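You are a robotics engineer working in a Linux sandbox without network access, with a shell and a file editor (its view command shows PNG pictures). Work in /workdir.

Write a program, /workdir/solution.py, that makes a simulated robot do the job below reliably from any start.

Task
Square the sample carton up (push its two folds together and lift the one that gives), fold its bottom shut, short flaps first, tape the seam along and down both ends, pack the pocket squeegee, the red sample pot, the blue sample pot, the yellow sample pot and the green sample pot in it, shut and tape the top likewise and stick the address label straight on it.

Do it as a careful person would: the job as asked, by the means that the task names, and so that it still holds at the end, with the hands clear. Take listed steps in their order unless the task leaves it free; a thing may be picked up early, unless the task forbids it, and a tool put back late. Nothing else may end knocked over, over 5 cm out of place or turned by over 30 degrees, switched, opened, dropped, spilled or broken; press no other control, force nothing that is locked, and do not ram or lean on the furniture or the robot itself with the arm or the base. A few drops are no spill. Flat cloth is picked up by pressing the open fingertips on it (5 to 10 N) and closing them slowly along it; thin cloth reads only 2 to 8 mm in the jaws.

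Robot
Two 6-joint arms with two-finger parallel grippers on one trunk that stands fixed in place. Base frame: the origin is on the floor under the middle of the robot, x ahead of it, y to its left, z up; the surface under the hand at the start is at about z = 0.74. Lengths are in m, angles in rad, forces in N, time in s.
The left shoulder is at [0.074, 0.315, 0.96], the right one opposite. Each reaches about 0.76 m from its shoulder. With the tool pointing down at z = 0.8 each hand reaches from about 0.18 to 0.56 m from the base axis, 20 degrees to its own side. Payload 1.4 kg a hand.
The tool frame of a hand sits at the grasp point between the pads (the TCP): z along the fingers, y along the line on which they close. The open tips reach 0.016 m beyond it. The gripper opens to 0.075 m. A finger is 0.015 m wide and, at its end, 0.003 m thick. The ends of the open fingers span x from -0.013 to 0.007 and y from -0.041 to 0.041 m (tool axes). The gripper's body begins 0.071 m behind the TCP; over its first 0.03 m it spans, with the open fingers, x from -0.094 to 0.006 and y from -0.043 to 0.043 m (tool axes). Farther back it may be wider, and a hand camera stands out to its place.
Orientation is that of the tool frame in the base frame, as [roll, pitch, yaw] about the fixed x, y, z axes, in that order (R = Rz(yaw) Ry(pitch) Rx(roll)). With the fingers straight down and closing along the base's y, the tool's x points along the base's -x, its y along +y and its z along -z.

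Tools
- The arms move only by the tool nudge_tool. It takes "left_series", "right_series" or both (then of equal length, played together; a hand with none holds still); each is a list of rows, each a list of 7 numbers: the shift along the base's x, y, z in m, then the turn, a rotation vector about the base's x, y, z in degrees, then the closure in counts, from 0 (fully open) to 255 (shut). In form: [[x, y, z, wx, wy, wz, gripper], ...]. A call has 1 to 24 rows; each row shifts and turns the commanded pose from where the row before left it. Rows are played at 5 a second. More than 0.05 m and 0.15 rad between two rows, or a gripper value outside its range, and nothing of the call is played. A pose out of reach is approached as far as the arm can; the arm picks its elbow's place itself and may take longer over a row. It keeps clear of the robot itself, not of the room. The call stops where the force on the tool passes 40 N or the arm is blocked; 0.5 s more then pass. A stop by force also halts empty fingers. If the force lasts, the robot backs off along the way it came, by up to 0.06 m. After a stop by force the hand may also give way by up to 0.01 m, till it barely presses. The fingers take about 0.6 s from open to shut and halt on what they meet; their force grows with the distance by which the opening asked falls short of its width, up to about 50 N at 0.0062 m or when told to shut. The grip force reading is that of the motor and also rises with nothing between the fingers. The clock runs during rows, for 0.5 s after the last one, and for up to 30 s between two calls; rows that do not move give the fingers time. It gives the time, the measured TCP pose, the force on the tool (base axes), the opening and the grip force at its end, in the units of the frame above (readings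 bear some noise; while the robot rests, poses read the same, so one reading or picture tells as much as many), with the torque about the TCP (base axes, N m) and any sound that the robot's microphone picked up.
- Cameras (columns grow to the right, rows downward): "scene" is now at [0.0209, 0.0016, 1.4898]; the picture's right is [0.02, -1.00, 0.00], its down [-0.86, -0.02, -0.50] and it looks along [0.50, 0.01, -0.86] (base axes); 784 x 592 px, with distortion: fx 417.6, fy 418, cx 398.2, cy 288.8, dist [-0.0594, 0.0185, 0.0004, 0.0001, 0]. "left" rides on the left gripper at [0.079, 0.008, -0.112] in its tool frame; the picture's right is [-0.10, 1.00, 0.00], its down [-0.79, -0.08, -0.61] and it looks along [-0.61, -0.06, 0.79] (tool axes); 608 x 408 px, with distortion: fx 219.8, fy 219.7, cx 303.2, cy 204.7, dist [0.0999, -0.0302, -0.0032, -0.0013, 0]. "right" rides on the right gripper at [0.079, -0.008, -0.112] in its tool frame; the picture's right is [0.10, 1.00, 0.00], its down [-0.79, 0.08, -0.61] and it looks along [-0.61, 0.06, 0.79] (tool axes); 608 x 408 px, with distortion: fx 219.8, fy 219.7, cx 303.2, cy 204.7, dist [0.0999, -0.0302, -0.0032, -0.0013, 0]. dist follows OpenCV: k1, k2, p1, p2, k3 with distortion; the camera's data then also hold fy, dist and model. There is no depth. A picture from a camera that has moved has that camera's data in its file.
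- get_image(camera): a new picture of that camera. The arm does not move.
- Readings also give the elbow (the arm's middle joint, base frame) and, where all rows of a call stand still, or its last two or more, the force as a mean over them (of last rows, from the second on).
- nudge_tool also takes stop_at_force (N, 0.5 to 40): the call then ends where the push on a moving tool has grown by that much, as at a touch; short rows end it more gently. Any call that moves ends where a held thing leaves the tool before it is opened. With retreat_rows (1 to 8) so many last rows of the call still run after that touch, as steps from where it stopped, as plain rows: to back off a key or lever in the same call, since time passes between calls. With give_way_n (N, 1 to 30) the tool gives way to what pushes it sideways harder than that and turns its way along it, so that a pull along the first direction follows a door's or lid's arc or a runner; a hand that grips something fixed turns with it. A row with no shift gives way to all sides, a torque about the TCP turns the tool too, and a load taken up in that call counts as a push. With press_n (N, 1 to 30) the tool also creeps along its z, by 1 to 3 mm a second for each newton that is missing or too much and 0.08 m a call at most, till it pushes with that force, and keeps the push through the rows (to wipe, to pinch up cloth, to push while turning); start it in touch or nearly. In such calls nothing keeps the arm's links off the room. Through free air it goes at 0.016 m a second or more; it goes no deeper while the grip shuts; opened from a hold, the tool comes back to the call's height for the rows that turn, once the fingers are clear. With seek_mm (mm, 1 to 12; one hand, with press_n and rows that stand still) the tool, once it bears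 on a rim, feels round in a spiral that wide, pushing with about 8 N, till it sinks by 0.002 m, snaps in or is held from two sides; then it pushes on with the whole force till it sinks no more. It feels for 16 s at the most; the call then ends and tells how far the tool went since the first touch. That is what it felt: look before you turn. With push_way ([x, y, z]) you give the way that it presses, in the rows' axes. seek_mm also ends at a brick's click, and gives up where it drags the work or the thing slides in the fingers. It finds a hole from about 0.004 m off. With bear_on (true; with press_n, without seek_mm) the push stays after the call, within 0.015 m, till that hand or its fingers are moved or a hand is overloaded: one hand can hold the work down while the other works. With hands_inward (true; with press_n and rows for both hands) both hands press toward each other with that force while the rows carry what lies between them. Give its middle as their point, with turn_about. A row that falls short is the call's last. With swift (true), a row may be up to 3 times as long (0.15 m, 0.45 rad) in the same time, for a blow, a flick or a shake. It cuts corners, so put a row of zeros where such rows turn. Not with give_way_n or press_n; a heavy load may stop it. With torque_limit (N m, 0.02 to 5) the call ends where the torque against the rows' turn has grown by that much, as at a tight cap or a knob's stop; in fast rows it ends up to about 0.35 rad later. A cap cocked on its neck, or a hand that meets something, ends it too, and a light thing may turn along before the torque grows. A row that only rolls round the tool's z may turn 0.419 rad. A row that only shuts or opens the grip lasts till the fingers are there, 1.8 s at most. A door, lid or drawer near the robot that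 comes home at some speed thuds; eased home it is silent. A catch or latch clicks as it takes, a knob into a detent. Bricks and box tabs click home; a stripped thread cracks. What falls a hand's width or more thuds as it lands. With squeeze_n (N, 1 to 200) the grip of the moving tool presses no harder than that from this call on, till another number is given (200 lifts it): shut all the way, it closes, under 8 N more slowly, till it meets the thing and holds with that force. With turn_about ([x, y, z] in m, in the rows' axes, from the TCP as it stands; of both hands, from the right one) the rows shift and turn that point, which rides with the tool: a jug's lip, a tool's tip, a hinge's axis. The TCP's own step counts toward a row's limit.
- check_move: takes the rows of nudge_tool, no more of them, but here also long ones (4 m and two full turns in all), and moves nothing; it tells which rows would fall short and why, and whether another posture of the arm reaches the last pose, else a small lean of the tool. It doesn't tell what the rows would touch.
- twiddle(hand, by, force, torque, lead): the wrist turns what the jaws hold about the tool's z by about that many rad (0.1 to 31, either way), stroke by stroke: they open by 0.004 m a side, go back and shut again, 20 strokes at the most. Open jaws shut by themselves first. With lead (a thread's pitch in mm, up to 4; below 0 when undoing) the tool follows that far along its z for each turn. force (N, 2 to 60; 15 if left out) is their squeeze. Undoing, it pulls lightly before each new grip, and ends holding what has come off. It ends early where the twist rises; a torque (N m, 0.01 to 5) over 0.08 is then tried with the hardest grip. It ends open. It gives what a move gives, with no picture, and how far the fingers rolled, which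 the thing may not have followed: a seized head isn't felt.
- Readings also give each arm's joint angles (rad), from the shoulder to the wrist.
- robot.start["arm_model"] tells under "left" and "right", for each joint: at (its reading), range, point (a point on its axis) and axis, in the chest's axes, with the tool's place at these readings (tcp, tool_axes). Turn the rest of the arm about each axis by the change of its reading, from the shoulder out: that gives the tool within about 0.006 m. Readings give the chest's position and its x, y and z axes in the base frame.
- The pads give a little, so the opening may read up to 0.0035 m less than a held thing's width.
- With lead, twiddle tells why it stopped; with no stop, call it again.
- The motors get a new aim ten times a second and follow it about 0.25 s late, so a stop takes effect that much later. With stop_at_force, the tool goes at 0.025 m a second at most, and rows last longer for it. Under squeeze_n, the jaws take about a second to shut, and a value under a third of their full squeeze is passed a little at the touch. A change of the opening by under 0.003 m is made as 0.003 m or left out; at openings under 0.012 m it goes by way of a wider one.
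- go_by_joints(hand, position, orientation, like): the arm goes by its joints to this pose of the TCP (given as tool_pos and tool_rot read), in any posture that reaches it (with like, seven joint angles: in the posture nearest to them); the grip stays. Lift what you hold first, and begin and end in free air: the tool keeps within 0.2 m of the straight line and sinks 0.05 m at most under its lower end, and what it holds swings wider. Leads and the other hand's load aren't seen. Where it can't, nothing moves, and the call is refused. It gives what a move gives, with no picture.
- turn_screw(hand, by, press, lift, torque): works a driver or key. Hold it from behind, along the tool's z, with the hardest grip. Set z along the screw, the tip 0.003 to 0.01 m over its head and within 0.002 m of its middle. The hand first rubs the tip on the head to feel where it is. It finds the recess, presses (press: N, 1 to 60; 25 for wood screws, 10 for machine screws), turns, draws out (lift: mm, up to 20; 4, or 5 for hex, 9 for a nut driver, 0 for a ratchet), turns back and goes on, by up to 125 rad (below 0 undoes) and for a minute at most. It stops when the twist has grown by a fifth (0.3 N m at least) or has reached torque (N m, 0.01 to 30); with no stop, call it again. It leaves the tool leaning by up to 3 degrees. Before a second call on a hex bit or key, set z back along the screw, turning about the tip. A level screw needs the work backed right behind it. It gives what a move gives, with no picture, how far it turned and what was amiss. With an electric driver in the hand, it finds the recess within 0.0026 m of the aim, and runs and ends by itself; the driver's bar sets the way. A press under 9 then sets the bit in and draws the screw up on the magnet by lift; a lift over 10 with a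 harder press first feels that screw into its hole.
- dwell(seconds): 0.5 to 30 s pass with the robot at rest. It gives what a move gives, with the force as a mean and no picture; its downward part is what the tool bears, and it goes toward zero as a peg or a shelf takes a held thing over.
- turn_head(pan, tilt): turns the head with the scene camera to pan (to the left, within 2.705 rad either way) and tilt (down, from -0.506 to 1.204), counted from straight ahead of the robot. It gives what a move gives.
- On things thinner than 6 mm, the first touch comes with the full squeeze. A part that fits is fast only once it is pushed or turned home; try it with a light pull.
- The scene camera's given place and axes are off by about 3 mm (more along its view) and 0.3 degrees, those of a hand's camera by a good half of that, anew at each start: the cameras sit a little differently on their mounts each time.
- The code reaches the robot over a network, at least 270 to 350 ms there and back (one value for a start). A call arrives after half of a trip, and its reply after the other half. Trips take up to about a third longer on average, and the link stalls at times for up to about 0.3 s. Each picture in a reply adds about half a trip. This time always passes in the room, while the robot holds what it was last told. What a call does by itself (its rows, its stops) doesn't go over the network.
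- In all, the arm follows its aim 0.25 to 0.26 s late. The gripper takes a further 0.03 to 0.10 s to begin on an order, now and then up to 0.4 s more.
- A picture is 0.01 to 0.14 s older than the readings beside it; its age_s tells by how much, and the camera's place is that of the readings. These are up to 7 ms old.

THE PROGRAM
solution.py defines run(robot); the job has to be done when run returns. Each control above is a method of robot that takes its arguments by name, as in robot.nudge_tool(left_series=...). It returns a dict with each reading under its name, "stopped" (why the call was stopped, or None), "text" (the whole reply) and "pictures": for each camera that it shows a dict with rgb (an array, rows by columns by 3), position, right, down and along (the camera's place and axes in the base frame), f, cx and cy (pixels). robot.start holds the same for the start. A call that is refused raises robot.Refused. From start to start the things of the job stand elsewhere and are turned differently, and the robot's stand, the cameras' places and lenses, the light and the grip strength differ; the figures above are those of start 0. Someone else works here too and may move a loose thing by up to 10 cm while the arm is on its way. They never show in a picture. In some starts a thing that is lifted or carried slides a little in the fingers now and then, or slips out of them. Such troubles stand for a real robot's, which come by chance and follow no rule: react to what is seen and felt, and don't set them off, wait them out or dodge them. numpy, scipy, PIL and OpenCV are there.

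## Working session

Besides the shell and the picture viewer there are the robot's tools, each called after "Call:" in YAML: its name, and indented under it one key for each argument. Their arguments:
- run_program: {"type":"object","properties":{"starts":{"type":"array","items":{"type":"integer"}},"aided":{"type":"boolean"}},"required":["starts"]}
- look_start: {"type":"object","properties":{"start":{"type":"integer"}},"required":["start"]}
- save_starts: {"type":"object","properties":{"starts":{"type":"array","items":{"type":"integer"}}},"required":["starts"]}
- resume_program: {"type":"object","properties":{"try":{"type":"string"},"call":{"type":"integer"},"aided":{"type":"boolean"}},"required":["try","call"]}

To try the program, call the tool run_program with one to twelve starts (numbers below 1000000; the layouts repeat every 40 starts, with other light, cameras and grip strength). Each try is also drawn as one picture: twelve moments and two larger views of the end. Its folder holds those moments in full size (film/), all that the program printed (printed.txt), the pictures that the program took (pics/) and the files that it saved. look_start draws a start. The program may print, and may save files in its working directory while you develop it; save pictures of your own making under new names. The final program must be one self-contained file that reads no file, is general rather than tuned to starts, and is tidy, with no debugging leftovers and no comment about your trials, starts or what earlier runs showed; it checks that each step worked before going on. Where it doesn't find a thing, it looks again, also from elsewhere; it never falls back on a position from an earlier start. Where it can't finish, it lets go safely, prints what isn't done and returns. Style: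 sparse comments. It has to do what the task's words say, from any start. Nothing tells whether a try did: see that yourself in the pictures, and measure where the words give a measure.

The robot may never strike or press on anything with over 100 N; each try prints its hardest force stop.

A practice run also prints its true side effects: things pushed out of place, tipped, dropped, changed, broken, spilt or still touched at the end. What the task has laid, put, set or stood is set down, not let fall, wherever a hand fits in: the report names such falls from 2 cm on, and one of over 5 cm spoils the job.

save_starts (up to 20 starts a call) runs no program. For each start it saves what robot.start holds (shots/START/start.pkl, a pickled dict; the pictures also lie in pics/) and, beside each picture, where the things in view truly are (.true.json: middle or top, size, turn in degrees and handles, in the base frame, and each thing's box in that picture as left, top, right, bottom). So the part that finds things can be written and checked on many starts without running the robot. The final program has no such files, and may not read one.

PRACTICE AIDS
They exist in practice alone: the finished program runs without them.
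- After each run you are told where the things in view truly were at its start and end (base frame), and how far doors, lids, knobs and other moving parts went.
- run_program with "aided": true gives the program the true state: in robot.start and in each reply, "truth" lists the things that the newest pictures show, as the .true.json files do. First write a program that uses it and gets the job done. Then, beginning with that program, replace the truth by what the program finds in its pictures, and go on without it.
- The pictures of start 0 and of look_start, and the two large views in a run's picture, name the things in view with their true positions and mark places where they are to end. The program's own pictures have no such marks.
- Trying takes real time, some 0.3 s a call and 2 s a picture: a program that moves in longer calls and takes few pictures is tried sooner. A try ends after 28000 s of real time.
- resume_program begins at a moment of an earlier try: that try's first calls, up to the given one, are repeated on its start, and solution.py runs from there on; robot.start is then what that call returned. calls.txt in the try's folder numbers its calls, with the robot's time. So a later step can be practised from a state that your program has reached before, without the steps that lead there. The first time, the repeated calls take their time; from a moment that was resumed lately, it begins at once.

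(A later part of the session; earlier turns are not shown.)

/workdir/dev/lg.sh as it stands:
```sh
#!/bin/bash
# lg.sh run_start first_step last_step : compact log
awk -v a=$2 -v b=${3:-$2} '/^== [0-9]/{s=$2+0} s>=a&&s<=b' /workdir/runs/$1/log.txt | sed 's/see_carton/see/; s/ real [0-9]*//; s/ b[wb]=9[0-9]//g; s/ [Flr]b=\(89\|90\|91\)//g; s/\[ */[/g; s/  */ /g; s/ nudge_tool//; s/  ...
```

```bash
cd /workdir/dev; cat dbg.py dv.py
```

```text
import pickle, time, os, sys, traceback
np.set_printoptions(precision=4, suppress=True, linewidth=200)
LOG = open('log.txt', 'w')
RESUME, STOP, T0 = None, 99, time.time()


def log(*a):
    print(*a, file=LOG, flush=True)


class Counted:
    def __init__(self, robot, n=0):
        self._r, self.n, self.start, self.Refused = robot, n, robot.start, robot.Refused
        self.truth = {t['name']: t for t in robot.start.get('truth') or []}
        self.fresh = []

    def __getattr__(self, name):
        f = getattr(self._r, name)

        def g(**kw):
            r = f(**kw)
            self.n += 1
            if r.get('truth'):
                self.fresh = [t['name'] for t in r['truth']]
                self.truth.update({t['name']: t for t in r['truth']})
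            if name != 'get_image':
                extra = [l[:150] for l in r['text'].split('\n') if not l.startswith(('time_s', 'left_', 'right_', 'chest', 'head pan', 'left joints', 'right joints', 'stops so far', 'heard: rip'))]
                if any(extra):
                    log(f'  #{self.n} {name}', extra)
                TRACE.write(f'#{self.n} {name} {sys._getframe(2).f_code.co_name} {callers()} {state(JOB.body, r)} {"RIP" * ("rip" in r["text"].split())}\n'); TRACE.flush()
            return r
        return g


TRACE = open('trace.txt', 'w')


def callers():
    f, out = sys._getframe(2), []
    while f:
        if isinstance(f.f_locals.get('self'), Bench) and not f.f_code.co_name.startswith(('_', '<')): out.append(f.f_code.co_name)
        f = f.f_back
    return '<'.join(out[:3])


def state(b, r):
    b.last, s = r if 'left_tool_pos' in r else b.last, ''
    for h in SIDE:
        (p, R), (p0, R0) = b.pose(h), b.aim(h)
        if np.linalg.norm(p0 - PARK[h][0]) > .01:
            s += f' | {h[0]} {(p * 1000).round().astype(int)} lag {((p - p0) * 1000).round().astype(int)} {np.degrees(np.linalg.norm(logm(R @ R0.T))):.0f}d F {np.array(b.last[h + "_force"]).round().astype(int)} w{b.width(h) * 1000:.0f}'
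    return f't={b.last["time_s"]:.0f}' + s


def _wrap(owner, name, after):
    f = owner[name] if isinstance(owner, dict) else getattr(owner, name)

    def _g(*a, **k):
        r = f(*a, **k)
        after(r, *a, **k)
        return r
    owner.__setitem__(name, _g) if isinstance(owner, dict) else setattr(owner, name, _g)


def _saved(v, b, camera='scene'):
    v.n = n = b.robot.n; b.robot.view = v
    v.truth = {k: b.robot.truth[k] for k in b.robot.fresh}
    os.makedirs('v', exist_ok=True)
    v.things = {k: (getattr(s, 'roll', None), x) for k, (s, x) in JOB.things.items()}
    pickle.dump(v.__dict__, open(f'v/{n:04d}_{camera}.pkl', 'wb'))


def truth_of(view):
    T = view.truth
    ang = ' '.join(''.join(w[0] for w in k[14:].split()).replace('f', 'F', 1 if 'front' in k else 0).rstrip('f') + f"={T[k]['now']:.0f}" for k in sorted(T) if 'now' in T[k] and abs(T[k]['now']) > 1.5)
    P = {k[14:].split()[0]: vec(*T[k]['centre']) for k in T if k.endswith('wall')}
    if 'sample carton' in T: P['front'] = vec(*T['sample carton']['centre'])
    for a, b, turn in (('left', 'right', 0), ('front', 'back', None)):
        if a in P and b in P:
            return f'{((P[a] + P[b]) * 500).round().astype(int)} {heading(P[b] - P[a]):.1f} {ang}'
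    return ang


def fx(x):
    return '[' + ' '.join(f'{v:.0f}' for v in np.multiply(x[:2], 1000)) + ' ' + ' '.join(f'{v:.1f}' if i < 2 else f'{v:.0f}' for i, v in enumerate(x[2:])) + ']'


SHARES = []
_wrap(Body, 'look', _saved)
_wrap(Bench, 'look', lambda v, job, *a: callers().split('<')[0] not in ('locate', 'views', 'calibrate', 'take_stock', 'in_place') and log(f'  #{v.n} look', truth_of(v)))
_wrap(globals(), 'fit', lambda r, *a, **k: SHARES.append(round(r[1], 2)))


def _located(r, job, pan=None, **free):
    view = job.body.robot.view
    if callers().startswith('in_place') and r[1] > SEEN and abs((r[0] - job.carton)[:2]).max() < .003: return
    log(f'  #{view.n} {callers().split("<")[0]} {fx(r[0])} {r[1]:.2f} {"" if r[1] > SEEN else "NOT FOUND"} | T {truth_of(view)}'); SHARES.clear()


TRUE_NAME = {'gun': 'red tape gun', 'feeder': 'address label', 'squeegee': 'pocket squeegee', 'tray': 'goods tray', **{c: c + ' sample pot' for c in POTS}}


def off(job, name):
    t, x = job.body.robot.truth.get(TRUE_NAME[name]), job.things[name][1]
    return f'{name} {fx(x)}' + (f' err {fx((*(x[:2] - t["centre"][:2]), ((x[2] - t["yaw"] + 180) % 360 - 180) * (name not in POTS)))}' if t else '')


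def _moved(r, b, left=None, right=None, **kw):
    for h, w in (('left', left), ('right', right)):
        if w is None: continue
        w = w if isinstance(w, list) else [w]
        ms = [b.cal[h].joints(*p[:2]) for p in w]
        k = int(np.argmin([m for _, m in ms])); q, m = ms[k]
        if m < 0.055:
            log(f'  !! #{b.robot.n} {callers()} {h} margin {m:.2f} at {k}/{len(w)} j{int(np.argmin(np.minimum(q - Q_MIN, Q_MAX - q))) + 1}')


def _arranged(r, job, need, usual):
    log(f'  arranged {fx(job.carton[:3])} need {need(job.carton) * 1000:.0f} stand {job.standing_room(job.roll, job.carton) * 1000:.0f} clamp {job.clamp_pitch(job.roll, job.carton)[0] * 1000:.0f}')


def _packed(r, job, name):
    o, C = standing_at(job.carton); T = job.body.robot.truth
    log(f'  put_in {r}', {k[0]: fx((*(C.T @ (vec(*T[TRUE_NAME[k]]['centre']) - o))[:2], T[TRUE_NAME[k]]['centre'][2] * 1000, T[TRUE_NAME[k]]['tilt'], (T[TRUE_NAME[k]]['yaw'] - job.carton[2]) * (k not in POTS))) for k in job.packed if TRUE_NAME[k] in T})


def _released(way, job, x, pose):
    room = job.room.judge('left', ['carton'], 0.061, job.room.held['left'], WELL.blocks(x[:3]))
    log(f'  way room {[round(room(p) * 1000) for p in way]}')


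_wrap(Bench, 'locate', _located)
_wrap(globals(), 'taped_share', lambda r, *a: log('  taped', r))
_wrap(Bench, 'search', lambda r, job, h, *names: log('  search', '; '.join(off(job, n) for n in names)))
_wrap(Bench, 'arrange', _arranged)
_wrap(Folder, 'hover', lambda r, job, h, name, *a: log(f'  #{job.body.robot.n} hover', off(job, name), SHARES[-1:]))
_wrap(Job, 'plan_grip', lambda r, job, name, *a: log(f'  grip {name} {r[0].round()} room {r[1] * 1000:.0f}'))
_wrap(Job, 'lower_in', lambda r, job, n: r or log(f'  #{job.body.robot.n} lower_in failed'))
_wrap(globals(), 'still_there', lambda r, *a: r < .88 and log(f'  #{JOB.body.robot.n} still_there {r:.2f}'))
_wrap(Job, 'put_in', _packed)
_wrap(Body, 'move', _moved)
_let_go = Job.let_go
Job.let_go = lambda job: (log(f'  ** #{job.body.robot.n} TROUBLE', sys.exc_info()[1], '<'.join(f.name for f in traceback.extract_tb(sys.exc_info()[2])[::-1] if f.name[0] not in '_<')), _let_go(job))
_wrap(Room, 'route', lambda r, room, h, goal: r[1] < -0.004 and log(f'  !! route {h} {callers()} {r[1] * 1000:.0f}'))


def keep(job, i):
    b = job.body
    d = {k: v for k, v in b.__dict__.items() if k not in ('robot', 'cal', 'last')}
    more = {k: v for k, v in job.__dict__.items() if k not in ('body', 'room', 'things', 'view', 'seen')}
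    more['backdrops'] = {p: {**v.__dict__, 'slopes': {}} for p, v in job.backdrops.items()}
    things = {k: (getattr(s, 'roll', None), x) for k, (s, x) in job.things.items()}
    room = {k: v for k, v in job.room.__dict__.items() if k not in ('body', 'things', 'known', 'trunk')}
    pickle.dump((d, {h: c.x for h, c in b.cal.items()}, b.robot.n, b.robot.truth, more, things, room), open(f'state_{i}.pkl', 'wb'))


def run(robot):
    global JOB
    JOB = job = Job(Counted(robot))
    b, first = job.body, 0
    if RESUME:
        first = RESUME[1]
        d, cal, b.robot.n, b.robot.truth, more, things, room = pickle.load(open(f'/workdir/runs/{RESUME[0]}/state_{first}.pkl', 'rb'))
        b.__dict__.update(d); job.__dict__.update(more); room['fixed'][:2] = job.room.fixed; job.room.__dict__.update(room)
        b.cal = {h: Calibration(h, x) for h, x in cal.items()}
        for p in PANS:
            v = View.__new__(View); v.__dict__.update(more['backdrops'][p] if 'backdrops' in more else pickle.load(open('/workdir/runs/048_start16/v/0036_scene.pkl', 'rb')))
            if 'backdrops' not in more: v.backdrop = None; backdrop(v, v.things['carton'][1])
            job.backdrops[p] = v
        job.things.update({k: (SHAPES[k] if r is None else Carton(r), x) for k, (r, x) in things.items()})
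        job.packed = list(job.packed); job.see_carton()
    for i, (text, step) in list(enumerate(job.steps()))[first:STOP]:
        keep(job, i)
        log(f'== {i} {text} call {b.robot.n} t={b.last["time_s"]:.0f} real {time.time() - T0:.0f}')
        try:
            job.attempt(step)
            if i == 0: log('  edge', round(job.room.edge, 3), 'poster', [p[0].round(3) for p in job.room.fixed[2:]])
        except Exception:
            log(traceback.format_exc()[-900:])
            return
    keep(job, i + 1)
    log(f'== end call {b.robot.n} t={b.last["time_s"]:.0f} real {time.time() - T0:.0f}')
import os, pickle, json, sys, glob, time
for _f in ('kin','cam','arms','see','find','room','poses','job','pack'): exec(open(f'/workdir/dev/{_f}.py').read())
np.set_printoptions(precision=4,suppress=True,linewidth=160)
def load(path):
    pic,last,truth=pickle.load(open(path,'rb'))
    return View(pic),last,{t['name']:t for t in (truth or [])}
def lv(run,n):
    f=glob.glob(f'/workdir/runs/{run}*/v/{n:04d}_*.pkl')[0]
    v=View.__new__(View); v.__dict__.update(pickle.load(open(f,'rb'))); v.free,v.slopes,v.backdrop=None,{},None; return v
def start_view(s,cam='scene'):
    d=pickle.load(open(f'/workdir/shots/{s}/start.pkl','rb')); v=View(d['pictures'][cam]); v.name=cam; v.given=v.p,v.R
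    v.hands={h:(np.array(d[h+'_tool_pos']),Rotation.from_euler('xyz',d[h+'_tool_rot']).as_matrix(),d[h+'_gripper_width']) for h in SIDE}
    v.truth={t['name']:t for t in json.load(open(f'/workdir/shots/{s}/pics/000_{cam}.true.json'))['things']}
    return v
def ortho(v,o,ex,ey,ur,vr,res=0.0005,grid=0.01,gain=1.0):
    us=np.arange(ur[0],ur[1]-1e-9,res); vs=np.arange(vr[1],vr[0]+1e-9,-res)
    P=o+us[None,:,None]*ex+vs[:,None,None]*ey
    px=v.project(P).astype(np.float32)
    im=cv2.remap(v.rgb,px[...,0],px[...,1],cv2.INTER_CUBIC)[...,::-1]
    im=(255*(im/255.)**(1/gain)).astype(np.uint8).copy()
    if grid:
        for u in np.arange(np.ceil(ur[0]/grid)*grid,ur[1],grid):
            for w in np.arange(np.ceil(vr[0]/grid)*grid,vr[1],grid):
                c=(int(round((u-ur[0])/res)),int(round((vr[1]-w)/res)))
                big=abs(u/grid/5-round(u/grid/5))<.01 and abs(w/grid/5-round(w/grid/5))<.01
                cv2.circle(im,c,2 if big else 1 if grid/res>25 else 0,(255,255,0),-1)
                if big: cv2.putText(im,f'{u*1000:.0f},{w*1000:.0f}',(c[0]+3,c[1]-3),0,0.33,(255,255,0),1,cv2.LINE_AA)
    return im
def sheet(name,ims,cols):
    H=max(a.shape[0] for a in ims);W=max(a.shape[1] for a in ims)
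    ims=[cv2.copyMakeBorder(a,0,H-a.shape[0],0,W-a.shape[1],0) for a in ims]
    while len(ims)%cols: ims.append(np.zeros_like(ims[0]))
    cv2.imwrite('/workdir/pics/'+name+'.png',np.vstack([np.hstack(ims[i:i+cols]) for i in range(0,len(ims),cols)]))
```

```bash
cd /workdir/dev; W=135 ./lg.sh 067_start2 0 16
```

```text
== 0 look round call 0 t=0
 search red [364 287 0.0] err [2 -2 -0.0]; blue [339 369 0.0] err [3 -2 -0.0]; yellow [283 261 0.0] err [2 -2 -0.0]; green [257 343 0.0
 search feeder [445 -339 -94.9] err [-1 -0 -0.9]; gun [371 -499 6.8] err [-2 0 0.8]
 #49 see [327 -65 -101.5 2.0 0 0 0 0] 0.84 | T [328 -64 746] -101.2 bw=178
 edge 0.214 poster [array([0.619, -0.028, 0.87 ])]
== 1 square the carton call 49 t=104
 #65 see [344 -70 -97.2 2.0 0 0 0 0] 0.92 | T [344 -68 746] -96.9 bw=178
 arranged [344 -70 -97.2] need 3 stand 19 clamp 26
 #82 see [343 -64 -97.4 10.1 0 0 0 0] 0.88 | T [342 -63 758] -97.4 bw=169
 #105 see [347 -23 -98.1 65.4 0 0 0 0] 0.91 | T rw=65
 #129 look [363 44 796] -96.0 bw=45 lw=135 rw=135
 #134 see [342 -33 -95.5 91.8 0 0 0 0] 0.95 | T rw=93
 #143 look [342 -38 818] -90.0 lw=90
 #148 see [342 -34 -95.6 90.6 0 0 0 0] 0.93 | T rw=92
== 2 turn it bottom up call 148 t=346
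 #160 see [410 -94 -90.0 90.6 0 0 0 0] 0.87 | T rw=89
 arranged [410 -94 -90.0] need 14 stand 13 clamp 28
 #172 see [368 -39 -91.4 90.6 0 0 0 0] 0.75 | T rw=86
== 3 fold the short bottom flaps call 172 t=402
 arranged [368 -39 -91.4] need 40 stand 30 clamp 61
 #181 look [366 -38 866] 0.4 Ft=2 lb=151 lw=88 rb=150
 #186 see [365 -36 -89.0 90.6 0 11 0 9] 0.67 | T rw=88
 arranged [365 -36 -89.0] need 37 stand 28 clamp 56
 #195 look [365 -37 866] 1.1 Ft=2 lb=151 lw=89 rb=151
 #200 see [365 -37 -89.3 90.6 0 100 0 97] 0.77 | T rb=92 rw=89
== 4 fold the long bottom flaps call 200 t=525
 #214 see [396 -125 -53.7 90.6 0 88 0 88] 0.80 | T rb=92
 arranged [396 -125 -53.7] need 11 stand 11 clamp 14
 #237 look [373 -164 883] 49.5 bb=51 Ft=16 lb=92 rb=128 rw=87
 #243 see [398 -159 -49.3 90.6 0 88 25 88] 0.85 | T Ft=5 lb=92 rb=94
 #256 see [395 -148 -50.3 90.6 0 88 25 88] 0.87 | T Ft=5 lb=92 rb=92
 #269 see [396 -123 -54.2 90.6 0 88 25 88] 0.74 | T Ft=5 rb=92
 arranged [396 -123 -54.2] need 11 stand 13 clamp 16
 #288 look [392 -160 874] 43.2 bb=62 bt=-6 Ft=11 lb=92 lw=87 rb=127
 #294 see [396 -157 -46.7 90.6 1 88 34 88] 0.85 | T Ft=5 lb=92 rb=94
 !! #300 descend<begin<take right margin -0.02 at 2/3 j4
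 !! #301 descend<begin<take right margin -0.02 at 0/1 j4
 !! #302 descend<begin<take right margin -0.02 at 0/1 j4
 !! #304 carry<arrange<begin right margin 0.04 at 0/5 j4
 #309 see [386 -121 -58.4 90.6 1 88 34 88] 0.75 | T Ft=4 rb=92
 arranged [386 -121 -58.4] need 8 stand 25 clamp 18
 #334 look [370 -129 866] 32.2 bt=3 Fb=88 Ft=4 lb=92 lw=88
 #339 see [367 -133 -56.0 90.6 70 88 52 88] 0.75 | T bb=53 Fb=52 Ft=5 rb=92
== 5 tape the bottom call 339 t=854
 #353 see [435 -118 -49.3 90.6 70 88 52 88] 0.74 | T Fb=52 Ft=5 rb=92
 arranged [435 -118 -49.3] need 20 stand 10 clamp 6
 #363 hover gun [369 -502 5.9] err [-4 -3 -0.1] [0.98]
 #366 see [435 -119 -49.4 90.6 70 88 52 88] 0.73 | T Fb=52 Ft=5 rb=92
 #380 see [437 -115 -50.7 90.6 90 88 90 88] 0.86 | T [436 -112 866] 38.1 lb=92 lw=87 rb=92
 #402 ['left: row 13 (row 13: the arm would meet the other arm; short by 0.01 m and 0.035 rad)']
 ** #402 TROUBLE a pose is out of reach play<move<let_up<lay_tape<tape<attempt
 #405 ['heard: snap']
 #418 see [436 -118 -49.2 90.6 96 88 87 88] 0.73 | T Ft=4 rb=92 rw=87
 arranged [436 -118 -49.2] need 20 stand 9 clamp 5
 #428 hover gun [374 -505 15.4] err [-4 -2 0.4] [1.0]
 #431 see [437 -118 -49.2 90.6 96 88 87 88] 0.75 | T Ft=4 rb=92 rw=87
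 #443 see [438 -116 -50.6 90.6 90 88 90 88] 0.84 | T [436 -114 866] 38.4 lb=92 lw=87 rb=92
 #491 ['heard: snap']
 #509 see [438 -119 -49.0 90.6 90 88 90 88] 0.68 | T Ft=5 rb=92 rw=87
 taped 1.0
 taped 1.0
== 6 stand it upright call 509 t=1181
 #523 see [415 -58 -87.8 90.6 90 90 90 90] 0.74 | T rb=92 rw=87
 arranged [415 -58 -87.8] need 32 stand 53 clamp 75
 #535 see [368 -35 -87.5 90.6 0 0 0 0] 0.86 | T rw=87
 #548 see [412 -89 -89.9 90.6 0 0 0 0] 0.87 | T Ft=5 rw=87
 arranged [412 -89 -89.9] need 14 stand 68 clamp 31
 #560 see [382 -17 -87.0 90.6 0 0 0 0] 0.82 | T 
== 7 open its top call 560 t=1301
 arranged [382 -17 -87.0] need 17 stand 36 clamp 48
 #572 see [381 -21 -87.5 90.6 0 -24 0 -26] 0.83 | T lt=-27 rt=-24 rw=87
== 8 pack the squeegee call 572 t=1332
 arranged [381 -21 -87.5] need 22 stand 36 clamp 46
 grip squeegee [108. 3. 7.] room 6
 #580 hover squeegee [426 357 110.4] err [2 3 -0.6] [0.75]
 #585 still_there 0.79
 #600 see [381 -21 -87.6 90.6 0 -24 0 -26] 0.82 | T lt=-27 rt=-24 rw=87
 put_in True {'s': '[-16 -7 757.0 3.0 11]'}
== 9 pack the red pot call 601 t=1393
 arranged [381 -21 -87.6] need 22 stand 36 clamp 46
 grip red [-10. 0. 6.] room 18
 #608 hover red [363 289 0.0] err [1 0 -0.0] [0.96]
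 #612 still_there 0.82
 #628 see [382 -22 -87.0 90.6 0 -24 0 -26] 0.84 | T lt=-27 rt=-24 rw=87
 put_in True {'s': '[-58 -8 758.0 0.0 7]', 'r': '[7 37 767.0 5.0 0]'}
== 10 pack the blue pot call 629 t=1446
 arranged [382 -22 -87.0] need 21 stand 36 clamp 45
 grip blue [10. 0. 6.] room 16
 #637 hover blue [337 372 0.0] err [1 1 -0.0] [0.95]
 #641 still_there 0.83
 #656 see [382 -21 -87.1 90.6 0 -24 0 -26] 0.84 | T lt=-27 rt=-24 rw=87
 put_in True {'s': '[-60 -7 758.0 0.0 7]', 'r': '[7 37 767.0 5.0 0]', 'b': '[12 -38 767.0 5.0 0]'}
== 11 pack the yellow pot call 657 t=1498
 arranged [382 -21 -87.1] need 21 stand 36 clamp 45
 grip yellow [-70. 0. 42.] room 13
 #666 hover yellow [282 263 0.0] err [1 0 -0.0] [0.99]
 #670 still_there 0.78
 #685 see [383 -22 -86.4 90.6 0 -24 0 -26] 0.83 | T lt=-27 rt=-24 rw=87
 put_in True {'s': '[-60 -8 758.0 0.0 7]', 'r': '[7 37 767.0 5.0 0]', 'b': '[10 -40 767.0 5.0 0]', 'y': '[75 40 768.0 0.0 0]'}
== 12 pack the green pot call 686 t=1552
 arranged [383 -22 -86.4] need 21 stand 37 clamp 44
 grip green [70. 0. 42.] room 14
 #694 hover green [256 347 0.0] err [1 2 -0.0] [0.98]
 #699 still_there 0.86
 #715 see [385 -22 -86.7 90.6 0 -24 0 -26] 0.84 | T lt=-27 rt=-24 rw=87
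 put_in True {'s': '[-60 -9 758.0 0.0 8]', 'r': '[7 36 767.0 5.0 0]', 'b': '[11 -41 767.0 5.0 0]', 'y': '[75 43 768.0 0.0 0]', 'g': '[7
== 13 fold the short top flaps call 716 t=1607
 arranged [385 -22 -86.7] need 62 stand 38 clamp 44
 #725 look [382 -20 792] -175.1 Ft=2 lt=152 rt=130 rw=88
 #730 see [384 -25 -87.3 90.6 0 15 0 2] 0.77 | T rw=88
 arranged [384 -25 -87.3] need 62 stand 38 clamp 42
 #739 look [382 -19 792] -175.5 Ft=2 lt=152 rt=130 rw=88
 #744 see [384 -24 -87.1 90.6 0 14 0 3] 0.75 | T 
 arranged [384 -24 -87.1] need 62 stand 37 clamp 42
 #752 look [382 -19 792] -175.5 Ft=2 lt=152 rt=130 rw=88
 #757 see [383 -22 -85.6 90.6 0 13 0 4] 0.80 | T rw=88
 ** #757 TROUBLE the short flaps do not stay down fold_short<attempt
 #758 see [383 -22 -85.9 90.6 0 13 0 4] 0.81 | T rw=88
 arranged [383 -22 -85.9] need 60 stand 37 clamp 43
 #767 look [382 -18 792] -175.9 Ft=2 lt=152 rt=130 rw=88
 #772 see [383 -22 -86.3 90.6 0 12 0 4] 0.78 | T 
 arranged [383 -22 -86.3] need 61 stand 37 clamp 43
 #781 look [382 -18 792] -175.9 Ft=2 lt=152 rt=130 rw=88
 #786 see [383 -21 -85.5 90.6 0 13 0 3] 0.78 | T 
 arranged [383 -21 -85.5] need 60 stand 37 clamp 43
 #795 look [382 -18 792] -175.9 Ft=2 lt=150 rt=130 rw=88
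 #800 see [383 -22 -85.6 90.6 0 13 0 3] 0.79 | T 
 ** #800 TROUBLE the short flaps do not stay down fold_short<attempt
 #801 see [383 -22 -85.7 90.6 0 13 0 3] 0.79 | T 
 arranged [383 -22 -85.7] need 60 stand 37 clamp 43
 #810 look [382 -18 792] -175.5 Ft=2 lt=152 rt=130 rw=88
 #815 see [383 -21 -86.7 90.6 0 110 0 84] 0.83 | T 
== 14 fold the long top flaps call 815 t=2045
 #828 see [398 -119 -55.7 90.6 0 88 0 88] 0.76 | T [396 -117 792] -143.2 rt=78 rw=88
 arranged [398 -119 -55.7] need 9 stand 19 clamp 9
 #850 look [396 -117 792] -55.5 Ft=85 lt=92 lw=88 rt=121 rw=88
 #856 see [395 -118 -55.1 90.6 1 88 51 88] 0.79 | T [396 -117 792] -143.2 rt=85 rw=88
 arranged [395 -118 -55.1] need 11 stand 20 clamp 10
 #883 look [396 -117 792] -55.5 bt=86 Ft=90 lt=92 lw=88 rt=90 rw=88
 #888 see [393 -113 -56.3 90.6 57 88 54 88] 0.83 | T [395 -114 792] -144.0 bt=51 rt=89 rw=88
== 15 tape the top call 888 t=2218
 #900 see [410 -104 -57.9 90.6 57 88 54 88] 0.82 | T [413 -107 792] -145.1 bt=51 rt=89 rw=88
 arranged [410 -104 -57.9] need 8 stand 28 clamp 14
 #909 hover gun [374 -507 14.8] err [-4 -3 -0.2] [1.0]
 #912 see [410 -104 -57.8 90.6 57 88 54 88] 0.82 | T [413 -107 792] -145.1 bt=51 rt=89 rw=88
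 #915 still_there 0.80
 #926 see [414 -109 -57.4 90.6 90 88 90 88] 1.14 | T [414 -106 792] -57.4 bt=90 Ft=90 lt=92 lw=88 rt=90 rw=88
 #935 ['heard: snap, rip']
 #974 ['heard: snap, rip']
 #993 see [414 -109 -57.4 90.6 90 88 90 88] 0.74 | T [413 -106 792] -145.1 bt=90 rt=90 rw=88
 taped 1.0
 taped 1.0
== 16 stick the label on call 993 t=2423
 #1005 see [413 -65 -90.1 90.6 90 90 90 90] 0.76 | T rt=90 rw=88
 arranged [413 -65 -90.1] need 37 stand 52 clamp 15
 ** #1017 TROUBLE not found: feeder search<peel<label<attempt
 #1020 see [414 -65 -89.9 90.6 75 90 36 90] 0.81 | T rt=90 rw=88
 arranged [414 -65 -89.9] need 37 stand 53 clamp 15
 search feeder [445 -340 -95.0] err [-1 -1 -1.0]
 #1041 look [413 -61 792] -90.5 bt=90 Ft=90 lt=92 lw=88 rt=90 rw=88
 #1063 see [414 -66 -90.0 90.6 75 90 36 90] 0.85 | T rt=90 rw=88
== end call 1063 t=2567
```

```bash
cd /workdir/dev; W=120 ./lg.sh 067_start8 0 16 | grep -v "arranged\|still_there\|put_in True\|  grip\| grip "
```

```text
== 0 look round call 0 t=0
 search red [457 176 0.0] err [-2 0 -0.0]; blue [541 196 0.0] err [-2 -0 -0.0]; yellow [437 259 0.0] err [-2 -0 -0.0]; g
 search feeder [683 -449 -90.6] err [-1 1 -0.6]; gun [545 -583 12.0] err [1 1 2.0]
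 #45 see [537 -211 -93.2 2.0 0 0 0 0] 1.06 | T [538 -212 746] -93.4 bw=178
 edge 0.314 poster [array([0.855, -0.153, 0.87 ])]
== 1 square the carton call 45 t=90
 #68 see [416 -208 -88.6 2.0 0 0 0 0] 1.04 | T [416 -209 746] -88.9 bw=178
 #89 see [431 -195 -83.9 4.2 0 0 0 0] 0.83 | T [434 -194 748] -83.9 bw=176
 #105 see [404 -208 -91.1 2.0 0 0 0 0] 1.05 | T [405 -209 746] -91.5 bw=178
 #123 see [408 -204 -90.0 11.7 0 0 0 0] 0.81 | T [411 -205 758] -90.0 bw=169
 #146 see [410 -162 -90.5 66.0 0 0 0 0] 0.84 | T [412 -162 812] -90.9 bw=114
 #169 look [414 -93 796] -91.6 bw=45 lw=135 rw=135
 #174 see [402 -161 -90.6 93.0 0 0 0 0] 0.86 | T [404 -162 818] 81.9 bw=87 rw=93
 #183 look [403 -168 818] -90.0 lw=88
 #188 see [402 -163 -90.7 90.3 0 0 0 0] 0.83 | T [403 -164 818] 90.0 bw=89 rw=91
== 2 turn it bottom up call 188 t=411
 #201 see [440 -73 -93.1 90.3 0 0 0 0] 0.70 | T rw=89
== 3 fold the short bottom flaps call 201 t=444
 #210 look [438 -73 866] -3.0 lb=150 lw=89 rb=150
 #215 see [439 -73 -93.2 90.3 0 93 0 86] 0.73 | T
== 4 fold the long bottom flaps call 215 t=503
 #228 see [437 -74 -48.7 90.3 0 88 0 88] 0.65 | T 
 #249 look [434 -77 866] 40.5 bb=88 lw=87 rb=123
 !! #253 rise<finish<fold_long right margin 0.05 at 1/3 j4
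 #255 see [433 -76 -47.9 90.3 2 88 50 88] 0.66 | T 
 #282 look [436 -76 866] 40.2 lw=88
 #287 see [434 -77 -47.8 90.3 60 88 52 88] 0.75 | T Fb=53
== 5 tape the bottom call 287 t=671
 !! #289 hover<lift_gun<turn_gun right margin 0.05 at 18/19 j4
 !! #291 descend<hover<lift_gun right margin -0.09 at 0/3 j4
 !! #292 descend<hover<lift_gun right margin -0.09 at 0/1 j3
 !! #293 descend<hover<lift_gun right margin -0.09 at 0/1 j3
 !! #294 descend<hover<lift_gun right margin -0.09 at 0/1 j3
 !! #295 descend<hover<lift_gun right margin -0.09 at 0/1 j3
 !! #296 descend<hover<lift_gun right margin -0.09 at 0/1 j3
 #296 hover gun [552 -585 10.1] err [9 -3 1.1] [1.03]
 !! #298 turn_gun<take_gun<tape right margin -0.27 at 4/5 j4
 !! #299 lay_gun<turn_gun<take_gun right margin -0.26 at 0/1 j4
 !! #300 lay_gun<turn_gun<take_gun right margin -0.26 at 0/1 j4
 !! #301 lay_gun<turn_gun<take_gun right margin -0.26 at 0/1 j4
 !! #302 lay_gun<turn_gun<take_gun right margin -0.25 at 0/1 j4
 !! #303 lay_gun<turn_gun<take_gun right margin -0.25 at 0/1 j4
 !! #305 rise<lay_gun<turn_gun right margin -0.21 at 0/4 j4
 !! #308 hover<lift_gun<take_gun right margin -0.08 at 0/36 j4
 search gun [527 -553 26.2] err [0 1 2.2]
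 #320 hover gun [526 -553 24.4] err [-1 1 0.4] [0.97]
 !! #322 rise<take_gun<tape right margin 0.05 at 1/5 j6
 #324 see [434 -77 -47.8 90.3 60 88 52 88] 0.73 | T 
 #337 see [436 -78 -47.8 90.3 90 88 90 88] 0.80 | T [434 -78 866] 40.2 lw=87
 #382 ['heard: snap']
 #396 ["right: row 1 (row 1: the arm can't take that pose from this posture; short by 0.0 m and 0.052 rad)"]
 #402 see [436 -78 -47.6 90.3 90 88 90 88] 0.66 | T
 taped 1.0
 taped 0.8
== 6 stand it upright call 402 t=882
 #416 see [457 -93 -89.8 90.3 90 90 90 90] 0.67 | T rw=87
 #427 see [415 -87 -89.3 90.3 0 0 0 0] 0.85 | T rw=87
 #440 see [438 -97 -90.0 90.3 0 0 0 0] 0.73 | T rw=87
== 7 open its top call 440 t=972
 #452 see [441 -94 -91.6 90.3 0 -27 0 -24] 0.69 | T rt=-25 rw=87
== 8 pack the squeegee call 452 t=1001
 #464 see [415 0 -66.7 90.3 0 -27 0 -24] 0.61 | T lt=-22
 #475 see [426 7 -64.8 90.3 0 -27 0 -24] 0.60 | T lt=-22
 #487 see [419 3 -66.1 90.3 0 -27 0 -24] 0.60 | T lt=-22
 search squeegee [509 132 -12.3] err [-9 1 1.7]
 #508 hover squeegee [510 134 -12.9] err [-8 3 1.1] [0.89]
 #510 ['stopped in row 3 (left hand): the held thing left the tool; the commanded pose is now the measured one']
 ** #510 TROUBLE an arm was stopped play<move<rise<pick<pack<attempt
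 #516 see [418 4 -65.5 90.3 0 -35 0 -22] 0.60 | T lt=-22
 search squeegee [515 142 -32.6] err [-14 -0 -0.6]
 #538 see [426 7 -67.0 90.3 0 -35 0 -22] 0.57 | T lt=-21
 #549 see [417 4 -67.8 90.3 0 -35 0 -22] 0.60 | T lt=-21
 !! #553 descend<hover<pick left margin -0.08 at 0/3 j4
 !! #554 descend<hover<pick left margin -0.08 at 0/1 j3
 !! #555 descend<hover<pick left margin -0.08 at 0/1 j3
 !! #556 descend<hover<pick left margin -0.08 at 0/1 j3
 !! #557 descend<hover<pick left margin -0.08 at 0/1 j3
 !! #558 descend<hover<pick left margin -0.08 at 0/1 j3
 #558 hover squeegee [521 147 -30.8] err [-9 5 1.2] [1.01]
 !! #560 rise<pick<pack left margin 0.04 at 0/3 j4
 #577 see [416 2 -68.3 90.3 0 -35 0 -22] 0.63 | T lt=-21
== 9 pack the red pot call 578 t=1255
 #590 see [421 4 -67.9 90.3 0 -35 0 -22] 0.60 | T lt=-21
 #602 see [421 4 -67.7 90.3 0 -35 0 -22] 0.57 | T lt=-21
 #614 see [421 4 -67.7 90.3 0 -35 0 -22] 0.57 | T lt=-21
 #622 hover red [449 183 0.0] err [-8 0 -0.0] [1.0]
 #637 lower_in failed
 #639 see [440 8 -71.1 90.3 0 -35 0 -22] 0.66 | T lt=-22
 #652 lower_in failed
 #654 see [440 8 -71.1 90.3 0 -35 0 -22] 0.65 | T lt=-22
 #667 lower_in failed
 #669 see [441 7 -71.3 90.3 0 -35 0 -22] 0.65 | T lt=-22
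 #686 see [446 9 -70.5 90.3 0 -35 0 -22] 0.66 | T lt=-22
== 10 pack the blue pot call 687 t=1477
 #699 see [413 29 -64.3 90.3 0 -35 0 -22] 0.59 | T lt=-22 lw=87
 #711 see [451 38 -72.3 90.3 0 -35 0 -22] 0.65 | T lt=-21 lw=87
 #723 see [425 38 -66.4 90.3 0 -35 0 -22] 0.60 | T lt=-21 lw=87
 #731 hover blue [534 207 0.0] err [-9 3 -0.0] [0.99]
 #735 lower_in failed
 #737 see [414 24 -68.5 90.3 0 -35 0 -22] 0.61 | T lt=-21 lw=87
 #755 see [413 26 -67.6 90.3 0 -35 0 -22] 0.62 | T lt=-21 lw=87
== 11 pack the yellow pot call 756 t=1622
 #768 see [433 36 -67.6 90.3 0 -35 0 -22] 0.59 | T lt=-21 lw=87
 #780 see [430 36 -68.0 90.3 0 -35 0 -22] 0.61 | T lt=-21 lw=87
 #787 hover yellow [436 261 0.0] err [-6 1 -0.0] [0.99]
 #807 see [449 37 -72.2 90.3 0 -35 0 -22] 0.65 | T lt=-21 lw=87
== 12 pack the green pot call 808 t=1727
 #820 see [429 31 -63.9 90.3 0 -35 0 -22] 0.57 | T lt=-21 lw=87
 #829 hover green [520 287 0.0] err [-6 3 -0.0] [1.0]
 #848 see [447 31 -67.7 90.3 0 -35 0 -22] 0.60 | T lt=-21 lw=87
== 13 fold the short top flaps call 849 t=1802
 #861 see [455 -90 -88.2 90.3 0 -35 0 -22] 0.64 | T rt=-19 rw=87
 #869 look [451 -88 793] -90.5 lt=150 lw=87 rt=130 rw=87
 #874 see [453 -85 -90.4 90.3 0 100 0 97] 0.65 | T rt=92 rw=87
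== 14 fold the long top flaps call 874 t=1885
 #887 see [437 -132 -54.0 90.3 0 88 0 88] 0.64 | T [434 -134 792] -144.5 rt=78 rw=87
 #899 see [435 -132 -54.0 90.3 0 88 0 88] 0.65 | T [432 -134 792] -145.1 rt=78 rw=87
 #911 see [436 -132 -53.7 90.3 0 88 0 88] 0.67 | T [433 -134 792] -144.8 rt=78 rw=87
 !! #914 descend<begin<fold_far left margin 0.03 at 2/3 j3
 !! #915 descend<begin<fold_far left margin 0.03 at 0/1 j3
 !! #916 descend<begin<fold_far left margin 0.03 at 0/1 j3
 #933 look [433 -135 792] -57.2 Ft=87 lt=91 lw=87 rt=122 rw=87
 #939 see [432 -135 -56.4 90.3 2 88 50 88] 0.78 | T [433 -134 792] -144.8 rt=85 rw=87
 #952 see [433 -133 -55.3 90.3 2 88 50 88] 0.77 | T [436 -134 792] -143.9 rt=85 rw=87
 #964 see [435 -133 -55.1 90.3 2 88 50 88] 0.79 | T [436 -132 792] -143.7 rt=85 rw=87
 #976 see [435 -131 -55.5 90.3 2 88 50 88] 0.76 | T [436 -131 792] -144.2 rt=85 rw=87
 #1002 look [436 -131 792] -56.2 bt=88 Ft=90 lt=91 lw=88 rt=90 rw=88
 #1007 see [436 -127 -60.1 90.3 52 88 53 88] 0.85 | T [437 -126 792] -149.1 bt=52 rt=89 rw=88
== 15 tape the top call 1007 t=2203
 #1018 see [434 -133 -54.7 90.3 52 88 53 88] 0.82 | T [435 -132 792] -143.7 bt=52 rt=89 rw=88
 #1027 hover gun [563 -593 24.4] err [0 2 0.4] [0.94]
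 #1030 see [432 -130 -55.8 90.3 52 88 53 88] 0.77 | T rt=89 rw=88
 #1035 see [432 -130 -55.8 90.3 52 88 53 88] 0.77 | T rt=89 rw=88
 #1047 see [435 -134 -55.8 90.3 90 88 90 88] 1.02 | T [434 -133 792] -56.2 bt=90 Ft=90 lt=91 lw=88 rt=90 rw=88
 #1056 ['heard: snap, rip']
 #1096 ['heard: snap, rip']
 #1098 ['heard: snap']
 #1115 see [434 -133 -54.3 90.3 90 88 90 88] 0.80 | T [434 -133 792] -143.2 bt=90 rt=90 rw=88
 taped 1.0
 taped 1.0
== 16 stick the label on call 1115 t=2410
 #1126 see [453 -90 -90.8 90.3 90 90 90 90] 0.70 | T rt=90 rw=88
 search feeder [683 -449 -90.2] err [-1 1 -0.2]
 #1146 look [453 -92 792] -92.2 bt=90 Ft=90 lt=91 lw=88 rt=90 rw=88
 #1169 see [459 -92 -89.3 90.3 90 90 90 90] 0.87 | T rt=90 rw=88
== end call 1169 t=2522
```

```bash
cd /workdir/dev; cat poses.py
```

```text
FORWARD = {0: 0.126, 90: 0.0785, 180: 0.0528}
ROLLER, ROLLER_RADIUS = vec(0.139, -0.049, 0), 0.012
WALL, PAD_EDGE = HALF_L + 0.002 + ROLLER_RADIUS, vec(0.007, 0, 0.016)
HUB, GUN_HEIGHT = vec(0.036, 0.009, 0), 0.029
GRIP_AT, GRIP = vec(-0.055, -0.017, -0.006), rot(Y, -15) @ DOWN @ rot(Z, 180)
GUN_BEADS = np.r_[beads((-0.143, -0.017, 0), (-0.03, -0.017, 0), 0.016, 7), [(0.128, -0.04, 0, 0.027), (0.09, -0.02, 0, 0.027)],
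                  np.c_[HUB + ring_edges(0.03)[:, 0], np.full(8, 0.029)]]
RIM = Shape([((s * 0.083, 0, 0.006), (0.003, 0.125, 0.006)) for s in (-1, 1)] + [((0, s * 0.123, 0.006), (0.085, 0.003, 0.006)) for s in (-1, 1)])
BERTH = Shape([((0, 0.026, 0.037), (0.062, 0.061, 0.039)), ((0, 0, 0.075), (0.044, 0.063, 0.006))])
WELL = Shape([((s * 0.1245, 0, 0.09), (0.02, 0.115, 0.09)) for s in (-1, 1)] + [((0, s * 0.0945, 0.09), (0.145, 0.02, 0.09)) for s in (-1, 1)])
POT_BEADS = np.c_[np.concatenate([ring_edges(0.024).reshape(-1, 3)[::3] + z * Z for z in (0.007, 0.043)]), np.full(32, 0.003)]
SQUEEGEE_BEADS = np.concatenate([beads((-0.042, y, z), (0.042, y, z), 0.003, 7) for y in (-0.024, 0, 0.024) for z in (0.007, 0.023)])


def held_by(pose, balls):
    """Balls in the axes of a tool."""
    return np.c_[(balls[:, :3] - pose[0]) @ pose[1], balls[:, 3]]


def outline(roll, x):
    points = Carton(roll).points(np.array([x], float))[0][:, ::5].reshape(-1, 3)[::2]
    return np.c_[points, np.full(len(points), 0.004)]


def axes_of(x, height=0.0):
    """The carton's middle at a height over the table, its long axis (to the right) and its short one (away)."""
    o, C = standing_at(x)
    return o + height * Z, C[:, 0], C[:, 1]


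def leaning(toward, deg, camera):
    """Tool axes for fingers that point down while the hand leans toward a level direction."""
    a = np.radians(deg)
    return frame(-unit(toward) * np.sin(a) - Z * np.cos(a), camera)


def touch(point, R, force=(0, 0, 0), tip=TIP):
    return pressing((point - R @ tip, R), force, point)


def homeward(h, point):
    return vec(0.06 - point[0], 0.3 * SIDE[h] - point[1], 0)


def dragging(x, force=0.0, height=0.0):
    """Both closed hands on the flat carton, leaning sideways, where the fingertips grip best."""
    o, u, _ = axes_of(x, 0.012 + height)
    points = {h: o - 0.1 * SIDE[h] * u for h in SIDE}
    return {h: touch(p, leaning(homeward(h, p), np.interp(np.linalg.norm(homeward(h, p)), (0.25, 0.65), (15, 48)), SIDE[h] * cross(homeward(h, p), Z)), -force * Z)
            for h, p in points.items()}


def tube(x, along, across, height):
    """A point given from the middle of the wall on which the carton lies."""
    o, u, w = axes_of(x, height)
    return o + (along - 0.075 * np.cos(np.radians(x[3]))) * u + across * w


def backstop(x, lean, height=-0.003, gap=0.0):
    """The closed left hand on the table against the left fold."""
    _, u, w = axes_of(x)
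    return touch(tube(x, -0.107 - gap, -0.015, height), leaning(-u, lean, -w))


def scooping(x, along, height, opening, slope=40):
    """The right hand's lower fingertip at the flat carton's right fold."""
    _, u, w = axes_of(x)
    R = leaning(u, 90 - slope, -w)
    return touch(tube(x, along, -0.032, height), R, tip=TIP - np.sign(R[2, 1]) * (opening / 2 + 0.003) * Y)


def squeezing(x, length):
    """The lifted right fold between the open fingers, at that distance from the left fold."""
    along, height = vec(-0.105, 0) + length * rot(Z, 20)[:2, 0] - 0.087 * rot(Z, 35)[:2, 0]
    return scooping(x, along, height, 0.075, 35)


def shearing(x, angle, force=0.0, gap=0.0):
    """Upright closed fingers that push the right fold toward the left one, with the walls at that angle."""
    _, u, w = axes_of(x)
    a = np.radians(angle)
    fold = tube(x, 0.105 + 0.152 * np.cos(a), -0.025, 0.004 + 0.152 * np.sin(a))
    inward = unit(tube(x, -0.105, -0.025, 0) - fold)
    point = fold - gap * inward
    return pressing((point + 0.009 * u - min(0.016, fold[2] - TABLE - 0.02) * Z, frame(-Z, -w)), force * inward, point)


def on_tube(x, angle, down=0.0, over=0.0, height=0.0):
    """The closed right hand on the upper wall, pushing down the side walls, which stand at that angle, and across them."""
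    _, u, w = axes_of(x)
    up = rot(w, -angle) @ u
    return touch(tube(x, 0.065, -0.01, 0.005 + height) + 0.152 * up, leaning(u, 38, -w), over * cross(up, w) - down * up)


def clamp(x, height, pitch, force=0.0, gap=0.0, weight=0.0):
    """Both closed hands on the middles of the end walls, with one pitch or a pitch each."""
    c, u, w = axes_of(x, height)
    return {h: touch(c - SIDE[h] * (HALF_L + gap) * u, rot(u, a) @ leaning(-SIDE[h] * u, 42, -w), force * SIDE[h] * u + weight / 2 * Z)
            for h, a in zip(SIDE, np.broadcast_to(pitch, 2))}


def on_short_flap(h, rim, angle, moment=0.0):
    c, u, w = rim
    n, a = -SIDE[h] * u, np.radians(angle)
    out, lever = n * np.cos(a) + Z * np.sin(a), np.interp(angle, (80, 135), (0.06, 0.042))
    point = c + HALF_L * n + lever * (Z * np.cos(a) - n * np.sin(a)) + 0.003 * out - 0.032 * w
    return touch(point, leaning(n, np.interp(angle, (0, 90, 135), (35, 28, 16)), -w), -moment / lever * out)


def inside_short_flap(h, rim, angle, moment=0.0):
    c, u, w = rim
    n, a = -SIDE[h] * u, np.radians(angle)
    out = n * np.cos(a) + Z * np.sin(a)
    point = c + HALF_L * n + 0.055 * (Z * np.cos(a) - n * np.sin(a)) - 0.006 * out - 0.01 * w
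    return touch(point, rot(u, 15) @ leaning(n, np.interp(angle, (-55, 0), (25, 0)), -w), moment / 0.055 * out)


def on_flap_root(rim, down=0.0, away=0.0, height=0.0):
    """The right hand on the folded short flap at its end, near the crease."""
    c, u, w = rim
    lean = unit(u - 0.6 * w)
    return touch(c + 0.086 * u - 0.028 * w + height * Z, leaning(lean, 40, cross(lean, Z)), away * w - down * Z)


def on_long_flap(rim, side, along, angle, moment, R, pull=0.0):
    """A fingertip on the far (1) or the near (-1) long flap. R makes the tool's axes from the way out of the flap."""
    c, u, w = rim
    n, a = side * w, np.radians(angle)
    out, up = n * np.cos(a) + Z * np.sin(a), Z * np.cos(a) - n * np.sin(a)
    point = c + 0.004 * Z + along * u + HALF_W * n + 0.058 * up + 0.003 * out
    return touch(point, R(out), -moment / 0.058 * (out + 0.3 * np.cos(a) * up) - pull * n, vec(-0.003, 0, 0.017))


def on_near_flap(rim, angle, moment=0.0):
    return on_long_flap(rim, -1, 0.03, angle, moment, lambda out: leaning(-rim[2], np.interp(angle, (30, 88), (20, 30)), -rim[1]))


def on_far_flap(rim, angle, moment=0.0):
    """The left hand rolls with the flap, so that the side of its fingertip, which grips best, stays on it."""
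    z = leaning(rot(Z, -np.interp(angle, (20, 70), (38, 12))) @ -rim[1], np.interp(angle, (0, 20, 45, 70), (73, 67, 54, 44)), X)[:, 2]
    return on_long_flap(rim, 1, 0.06, angle, moment, lambda out: frame(z, cross(out, z)))


def holding_far_flap(rim, angle, moment=0.0, pull=0.0):
    """The left hand turned so that the near flap can pass it."""
    R = leaning(rot(Z, -np.interp(angle, (45, 88), (28, 16))) @ -rim[1], np.interp(angle, (45, 88), (55, 47)), -rim[2])
    return on_long_flap(rim, 1, 0.0, angle, moment, lambda out: R, pull)


def on_seam(top, force=0.0, height=0.0):
    """The open left hand with a finger on each long flap."""
    c, u, _ = top
    return touch(c - 0.04 * u + height * Z, leaning(-u, 45, -u), -force * Z, PAD_EDGE)


def on_corner(top, force=0.0, height=0.0):
    c, u, w = top
    return touch(c - 0.07 * u + 0.054 * w + height * Z, leaning(w - u, 58, rot(Z, 187) @ u), -force * Z, vec(0.004, 0, 0.016))


def rolling(top, along, height, lean, force=(0, 0, 0)):
    """The gun nose down with its roller there, to lay tape from the right end to the left."""
    c, u, w = top
    point, G = c + along * u + height * Z, rot(w, -lean) @ np.column_stack([-Z, u, -w])
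    return pressing((point + G @ (GRIP_AT - ROLLER), G @ GRIP), force, point)


def roller_of(pose):
    return pose[0] + pose[1] @ GRIP.T @ (ROLLER - GRIP_AT)


def on_handle(x, turn=0.0, grip=GRIP):
    o, G = standing_at(x)
    return o + G @ GRIP_AT + GUN_HEIGHT * Z, rot(Z, turn) @ G @ grip


def pinching(point, along, dip, turn):
    """The right hand on the near end of a label that runs that way."""
    across = cross(Z, along)
    return touch(point, rot(across, dip) @ rot(Z, turn) @ frame(along, across))


def laying(middle, along, height, turn):
    """The hand with the label, whose far end lies in its place."""
    return pinching(middle + (0.057 - np.sqrt(0.1 ** 2 - min(height, 0.064) ** 2)) * along + height * Z, along, 25, turn)


def on_label(h, middle, u, along, force=0.0, height=0.0):
    n = -SIDE[h] * u
    return touch(middle + along * n + height * Z, leaning(n, 45, n), -force * Z, PAD_EDGE)
```

```bash
cd /workdir/runs; for r in 067_start*; do echo $r $(grep "^==" $r/log.txt | tail -1) $(stat -c '%y' $r/state_0.pkl $r/log.txt | cut -c12-19); done; ls 067_start2; nproc; free -g | head -2; cd ../dev; cat ov.py; cat tr.sh
```

```text
067_start16 == end call 853 t=1862 real 2177 06:10:16 06:46:32
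067_start2 == end call 1063 t=2567 real 3129 06:10:17 07:02:27
067_start5 == 9 pack the red pot call 651 t=1408 real 1538 06:10:17 06:38:14
067_start8 == end call 1169 t=2522 real 2994 06:10:18 07:00:12
calls.txt
film
film.png
log.txt
pics
printed.txt
solution.py
state_0.pkl
state_1.pkl
state_10.pkl
state_11.pkl
state_12.pkl
state_13.pkl
state_14.pkl
state_15.pkl
state_16.pkl
state_17.pkl
state_2.pkl
state_3.pkl
state_4.pkl
state_5.pkl
state_6.pkl
state_7.pkl
state_8.pkl
state_9.pkl
trace.txt
v
2
               total        used        free      shared  buff/cache   available
Mem:               3           0           3           0           0           3
from dv import *
# ov.py run n... : crops round the carton with the expected model
from f2 import draw
ims=[]
for n in sys.argv[2:]:
    v=lv(sys.argv[1],int(n)); r,x=v.things['carton']
    im=draw(v,Carton(r),x,2,130,100) if v.name=='scene' else cv2.resize(v.rgb[::-1,::-1,::-1],(520,349),interpolation=cv2.INTER_AREA)
    cv2.putText(im,n,(3,14),0,0.5,(0,255,255),1); ims.append(im)
sheet('b',ims,min(3,len(ims)))
#!/bin/bash
# tr.sh first last [run] : trace lines
R=$(ls -d /workdir/runs/$3* | tail -1); awk -v a=$1 -v b=$2 '{n=substr($1,2)+0} n>=a&&n<=b' $R/trace.txt | grep -v "turn_head" | cut -d' ' -f1,4- | sed 's/<[a-z_<]*//; s/\[ */[/g; s/  */ /g' | cut -c1-170
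```

```bash
cd /workdir/dev; ./tr.sh 219 237 067_start2 | cut -c1-170
```

```text
#219 descend t=577 | l [510 -97 969] lag [-1 -1 -4] 0d F [11 -5 0] w0 | r [421 -220 944] lag [-1 1 -1] 0d F [2 0 0] w0 
#220 descend t=578 | l [510 -95 969] lag [-1 1 -3] 1d F [-2 1 -2] w0 | r [422 -221 945] lag [0 0 0] 0d F [5 0 0] w0 
#221 fold_far t=580 | l [510 -95 969] lag [-1 1 -3] 1d F [-2 0 -1] w0 | r [424 -222 925] lag [2 -1 0] 1d F [5 -2 3] w0 
#222 fold_far t=581 | l [510 -95 969] lag [-1 1 -3] 1d F [0 0 -1] w0 | r [422 -224 913] lag [-1 -2 -12] 2d F [-1 1 2] w0 
#223 fold_far t=583 | l [510 -95 969] lag [-1 1 -3] 1d F [-2 0 -1] w0 | r [426 -236 894] lag [4 -14 -31] 5d F [-5 -1 12] w0 
#224 crease t=584 | l [501 -103 976] lag [0 1 0] 0d F [6 -3 1] w0 | r [426 -231 893] lag [4 -9 -32] 4d F [1 -1 8] w0 
#225 crease t=586 | l [491 -109 974] lag [-5 0 -3] 2d F [5 0 1] w0 | r [428 -227 892] lag [6 -6 -34] 3d F [-4 -1 6] w0 
#226 crease t=587 | l [484 -113 971] lag [-7 0 -6] 2d F [-1 5 0] w0 | r [430 -225 892] lag [8 -4 -34] 3d F [-8 -1 7] w0 
#227 crease t=588 | l [475 -117 965] lag [-10 0 -13] 3d F [4 3 1] w0 | r [434 -223 892] lag [12 -2 -33] 3d F [0 -5 8] w0 
#228 crease t=590 | l [476 -118 965] lag [-3 4 -11] 2d F [10 -1 3] w0 | r [436 -223 892] lag [13 -2 -33] 4d F [0 -3 6] w0 
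#229 crease t=591 | l [473 -121 965] lag [1 6 -9] 2d F [11 -1 3] w0 | r [437 -224 892] lag [15 -2 -33] 4d F [0 -3 7] w0 
#230 crease t=593 | l [466 -125 965] lag [0 6 -6] 2d F [6 2 4] w0 | r [436 -224 892] lag [14 -2 -34] 4d F [0 -1 7] w0 
#231 crease t=594 | l [461 -134 967] lag [2 2 0] 1d F [4 3 4] w0 | r [434 -224 892] lag [12 -3 -33] 4d F [3 -2 7] w0 
#232 crease t=595 | l [458 -140 966] lag [4 1 4] 1d F [1 5 4] w0 | r [434 -224 892] lag [12 -3 -33] 4d F [2 -2 8] w0 
#233 crease t=596 | l [454 -145 966] lag [4 0 10] 2d F [4 1 7] w0 | r [433 -224 892] lag [11 -3 -33] 3d F [-2 0 6] w0 
#234 crease t=598 | l [447 -152 966] lag [1 -4 18] 2d F [4 2 11] w0 | r [428 -223 892] lag [6 -2 -33] 2d F [-1 -1 6] w0 
#235 crease t=599 | l [444 -161 970] lag [-1 -12 29] 5d F [0 1 15] w0 | r [423 -223 895] lag [0 -2 -30] 1d F [4 -1 8] w0 
#236 crease t=600 | l [438 -161 968] lag [-6 -11 34] 5d F [-3 2 20] w0 | r [418 -220 897] lag [-5 2 -28] 2d F [0 1 8] w0 
```

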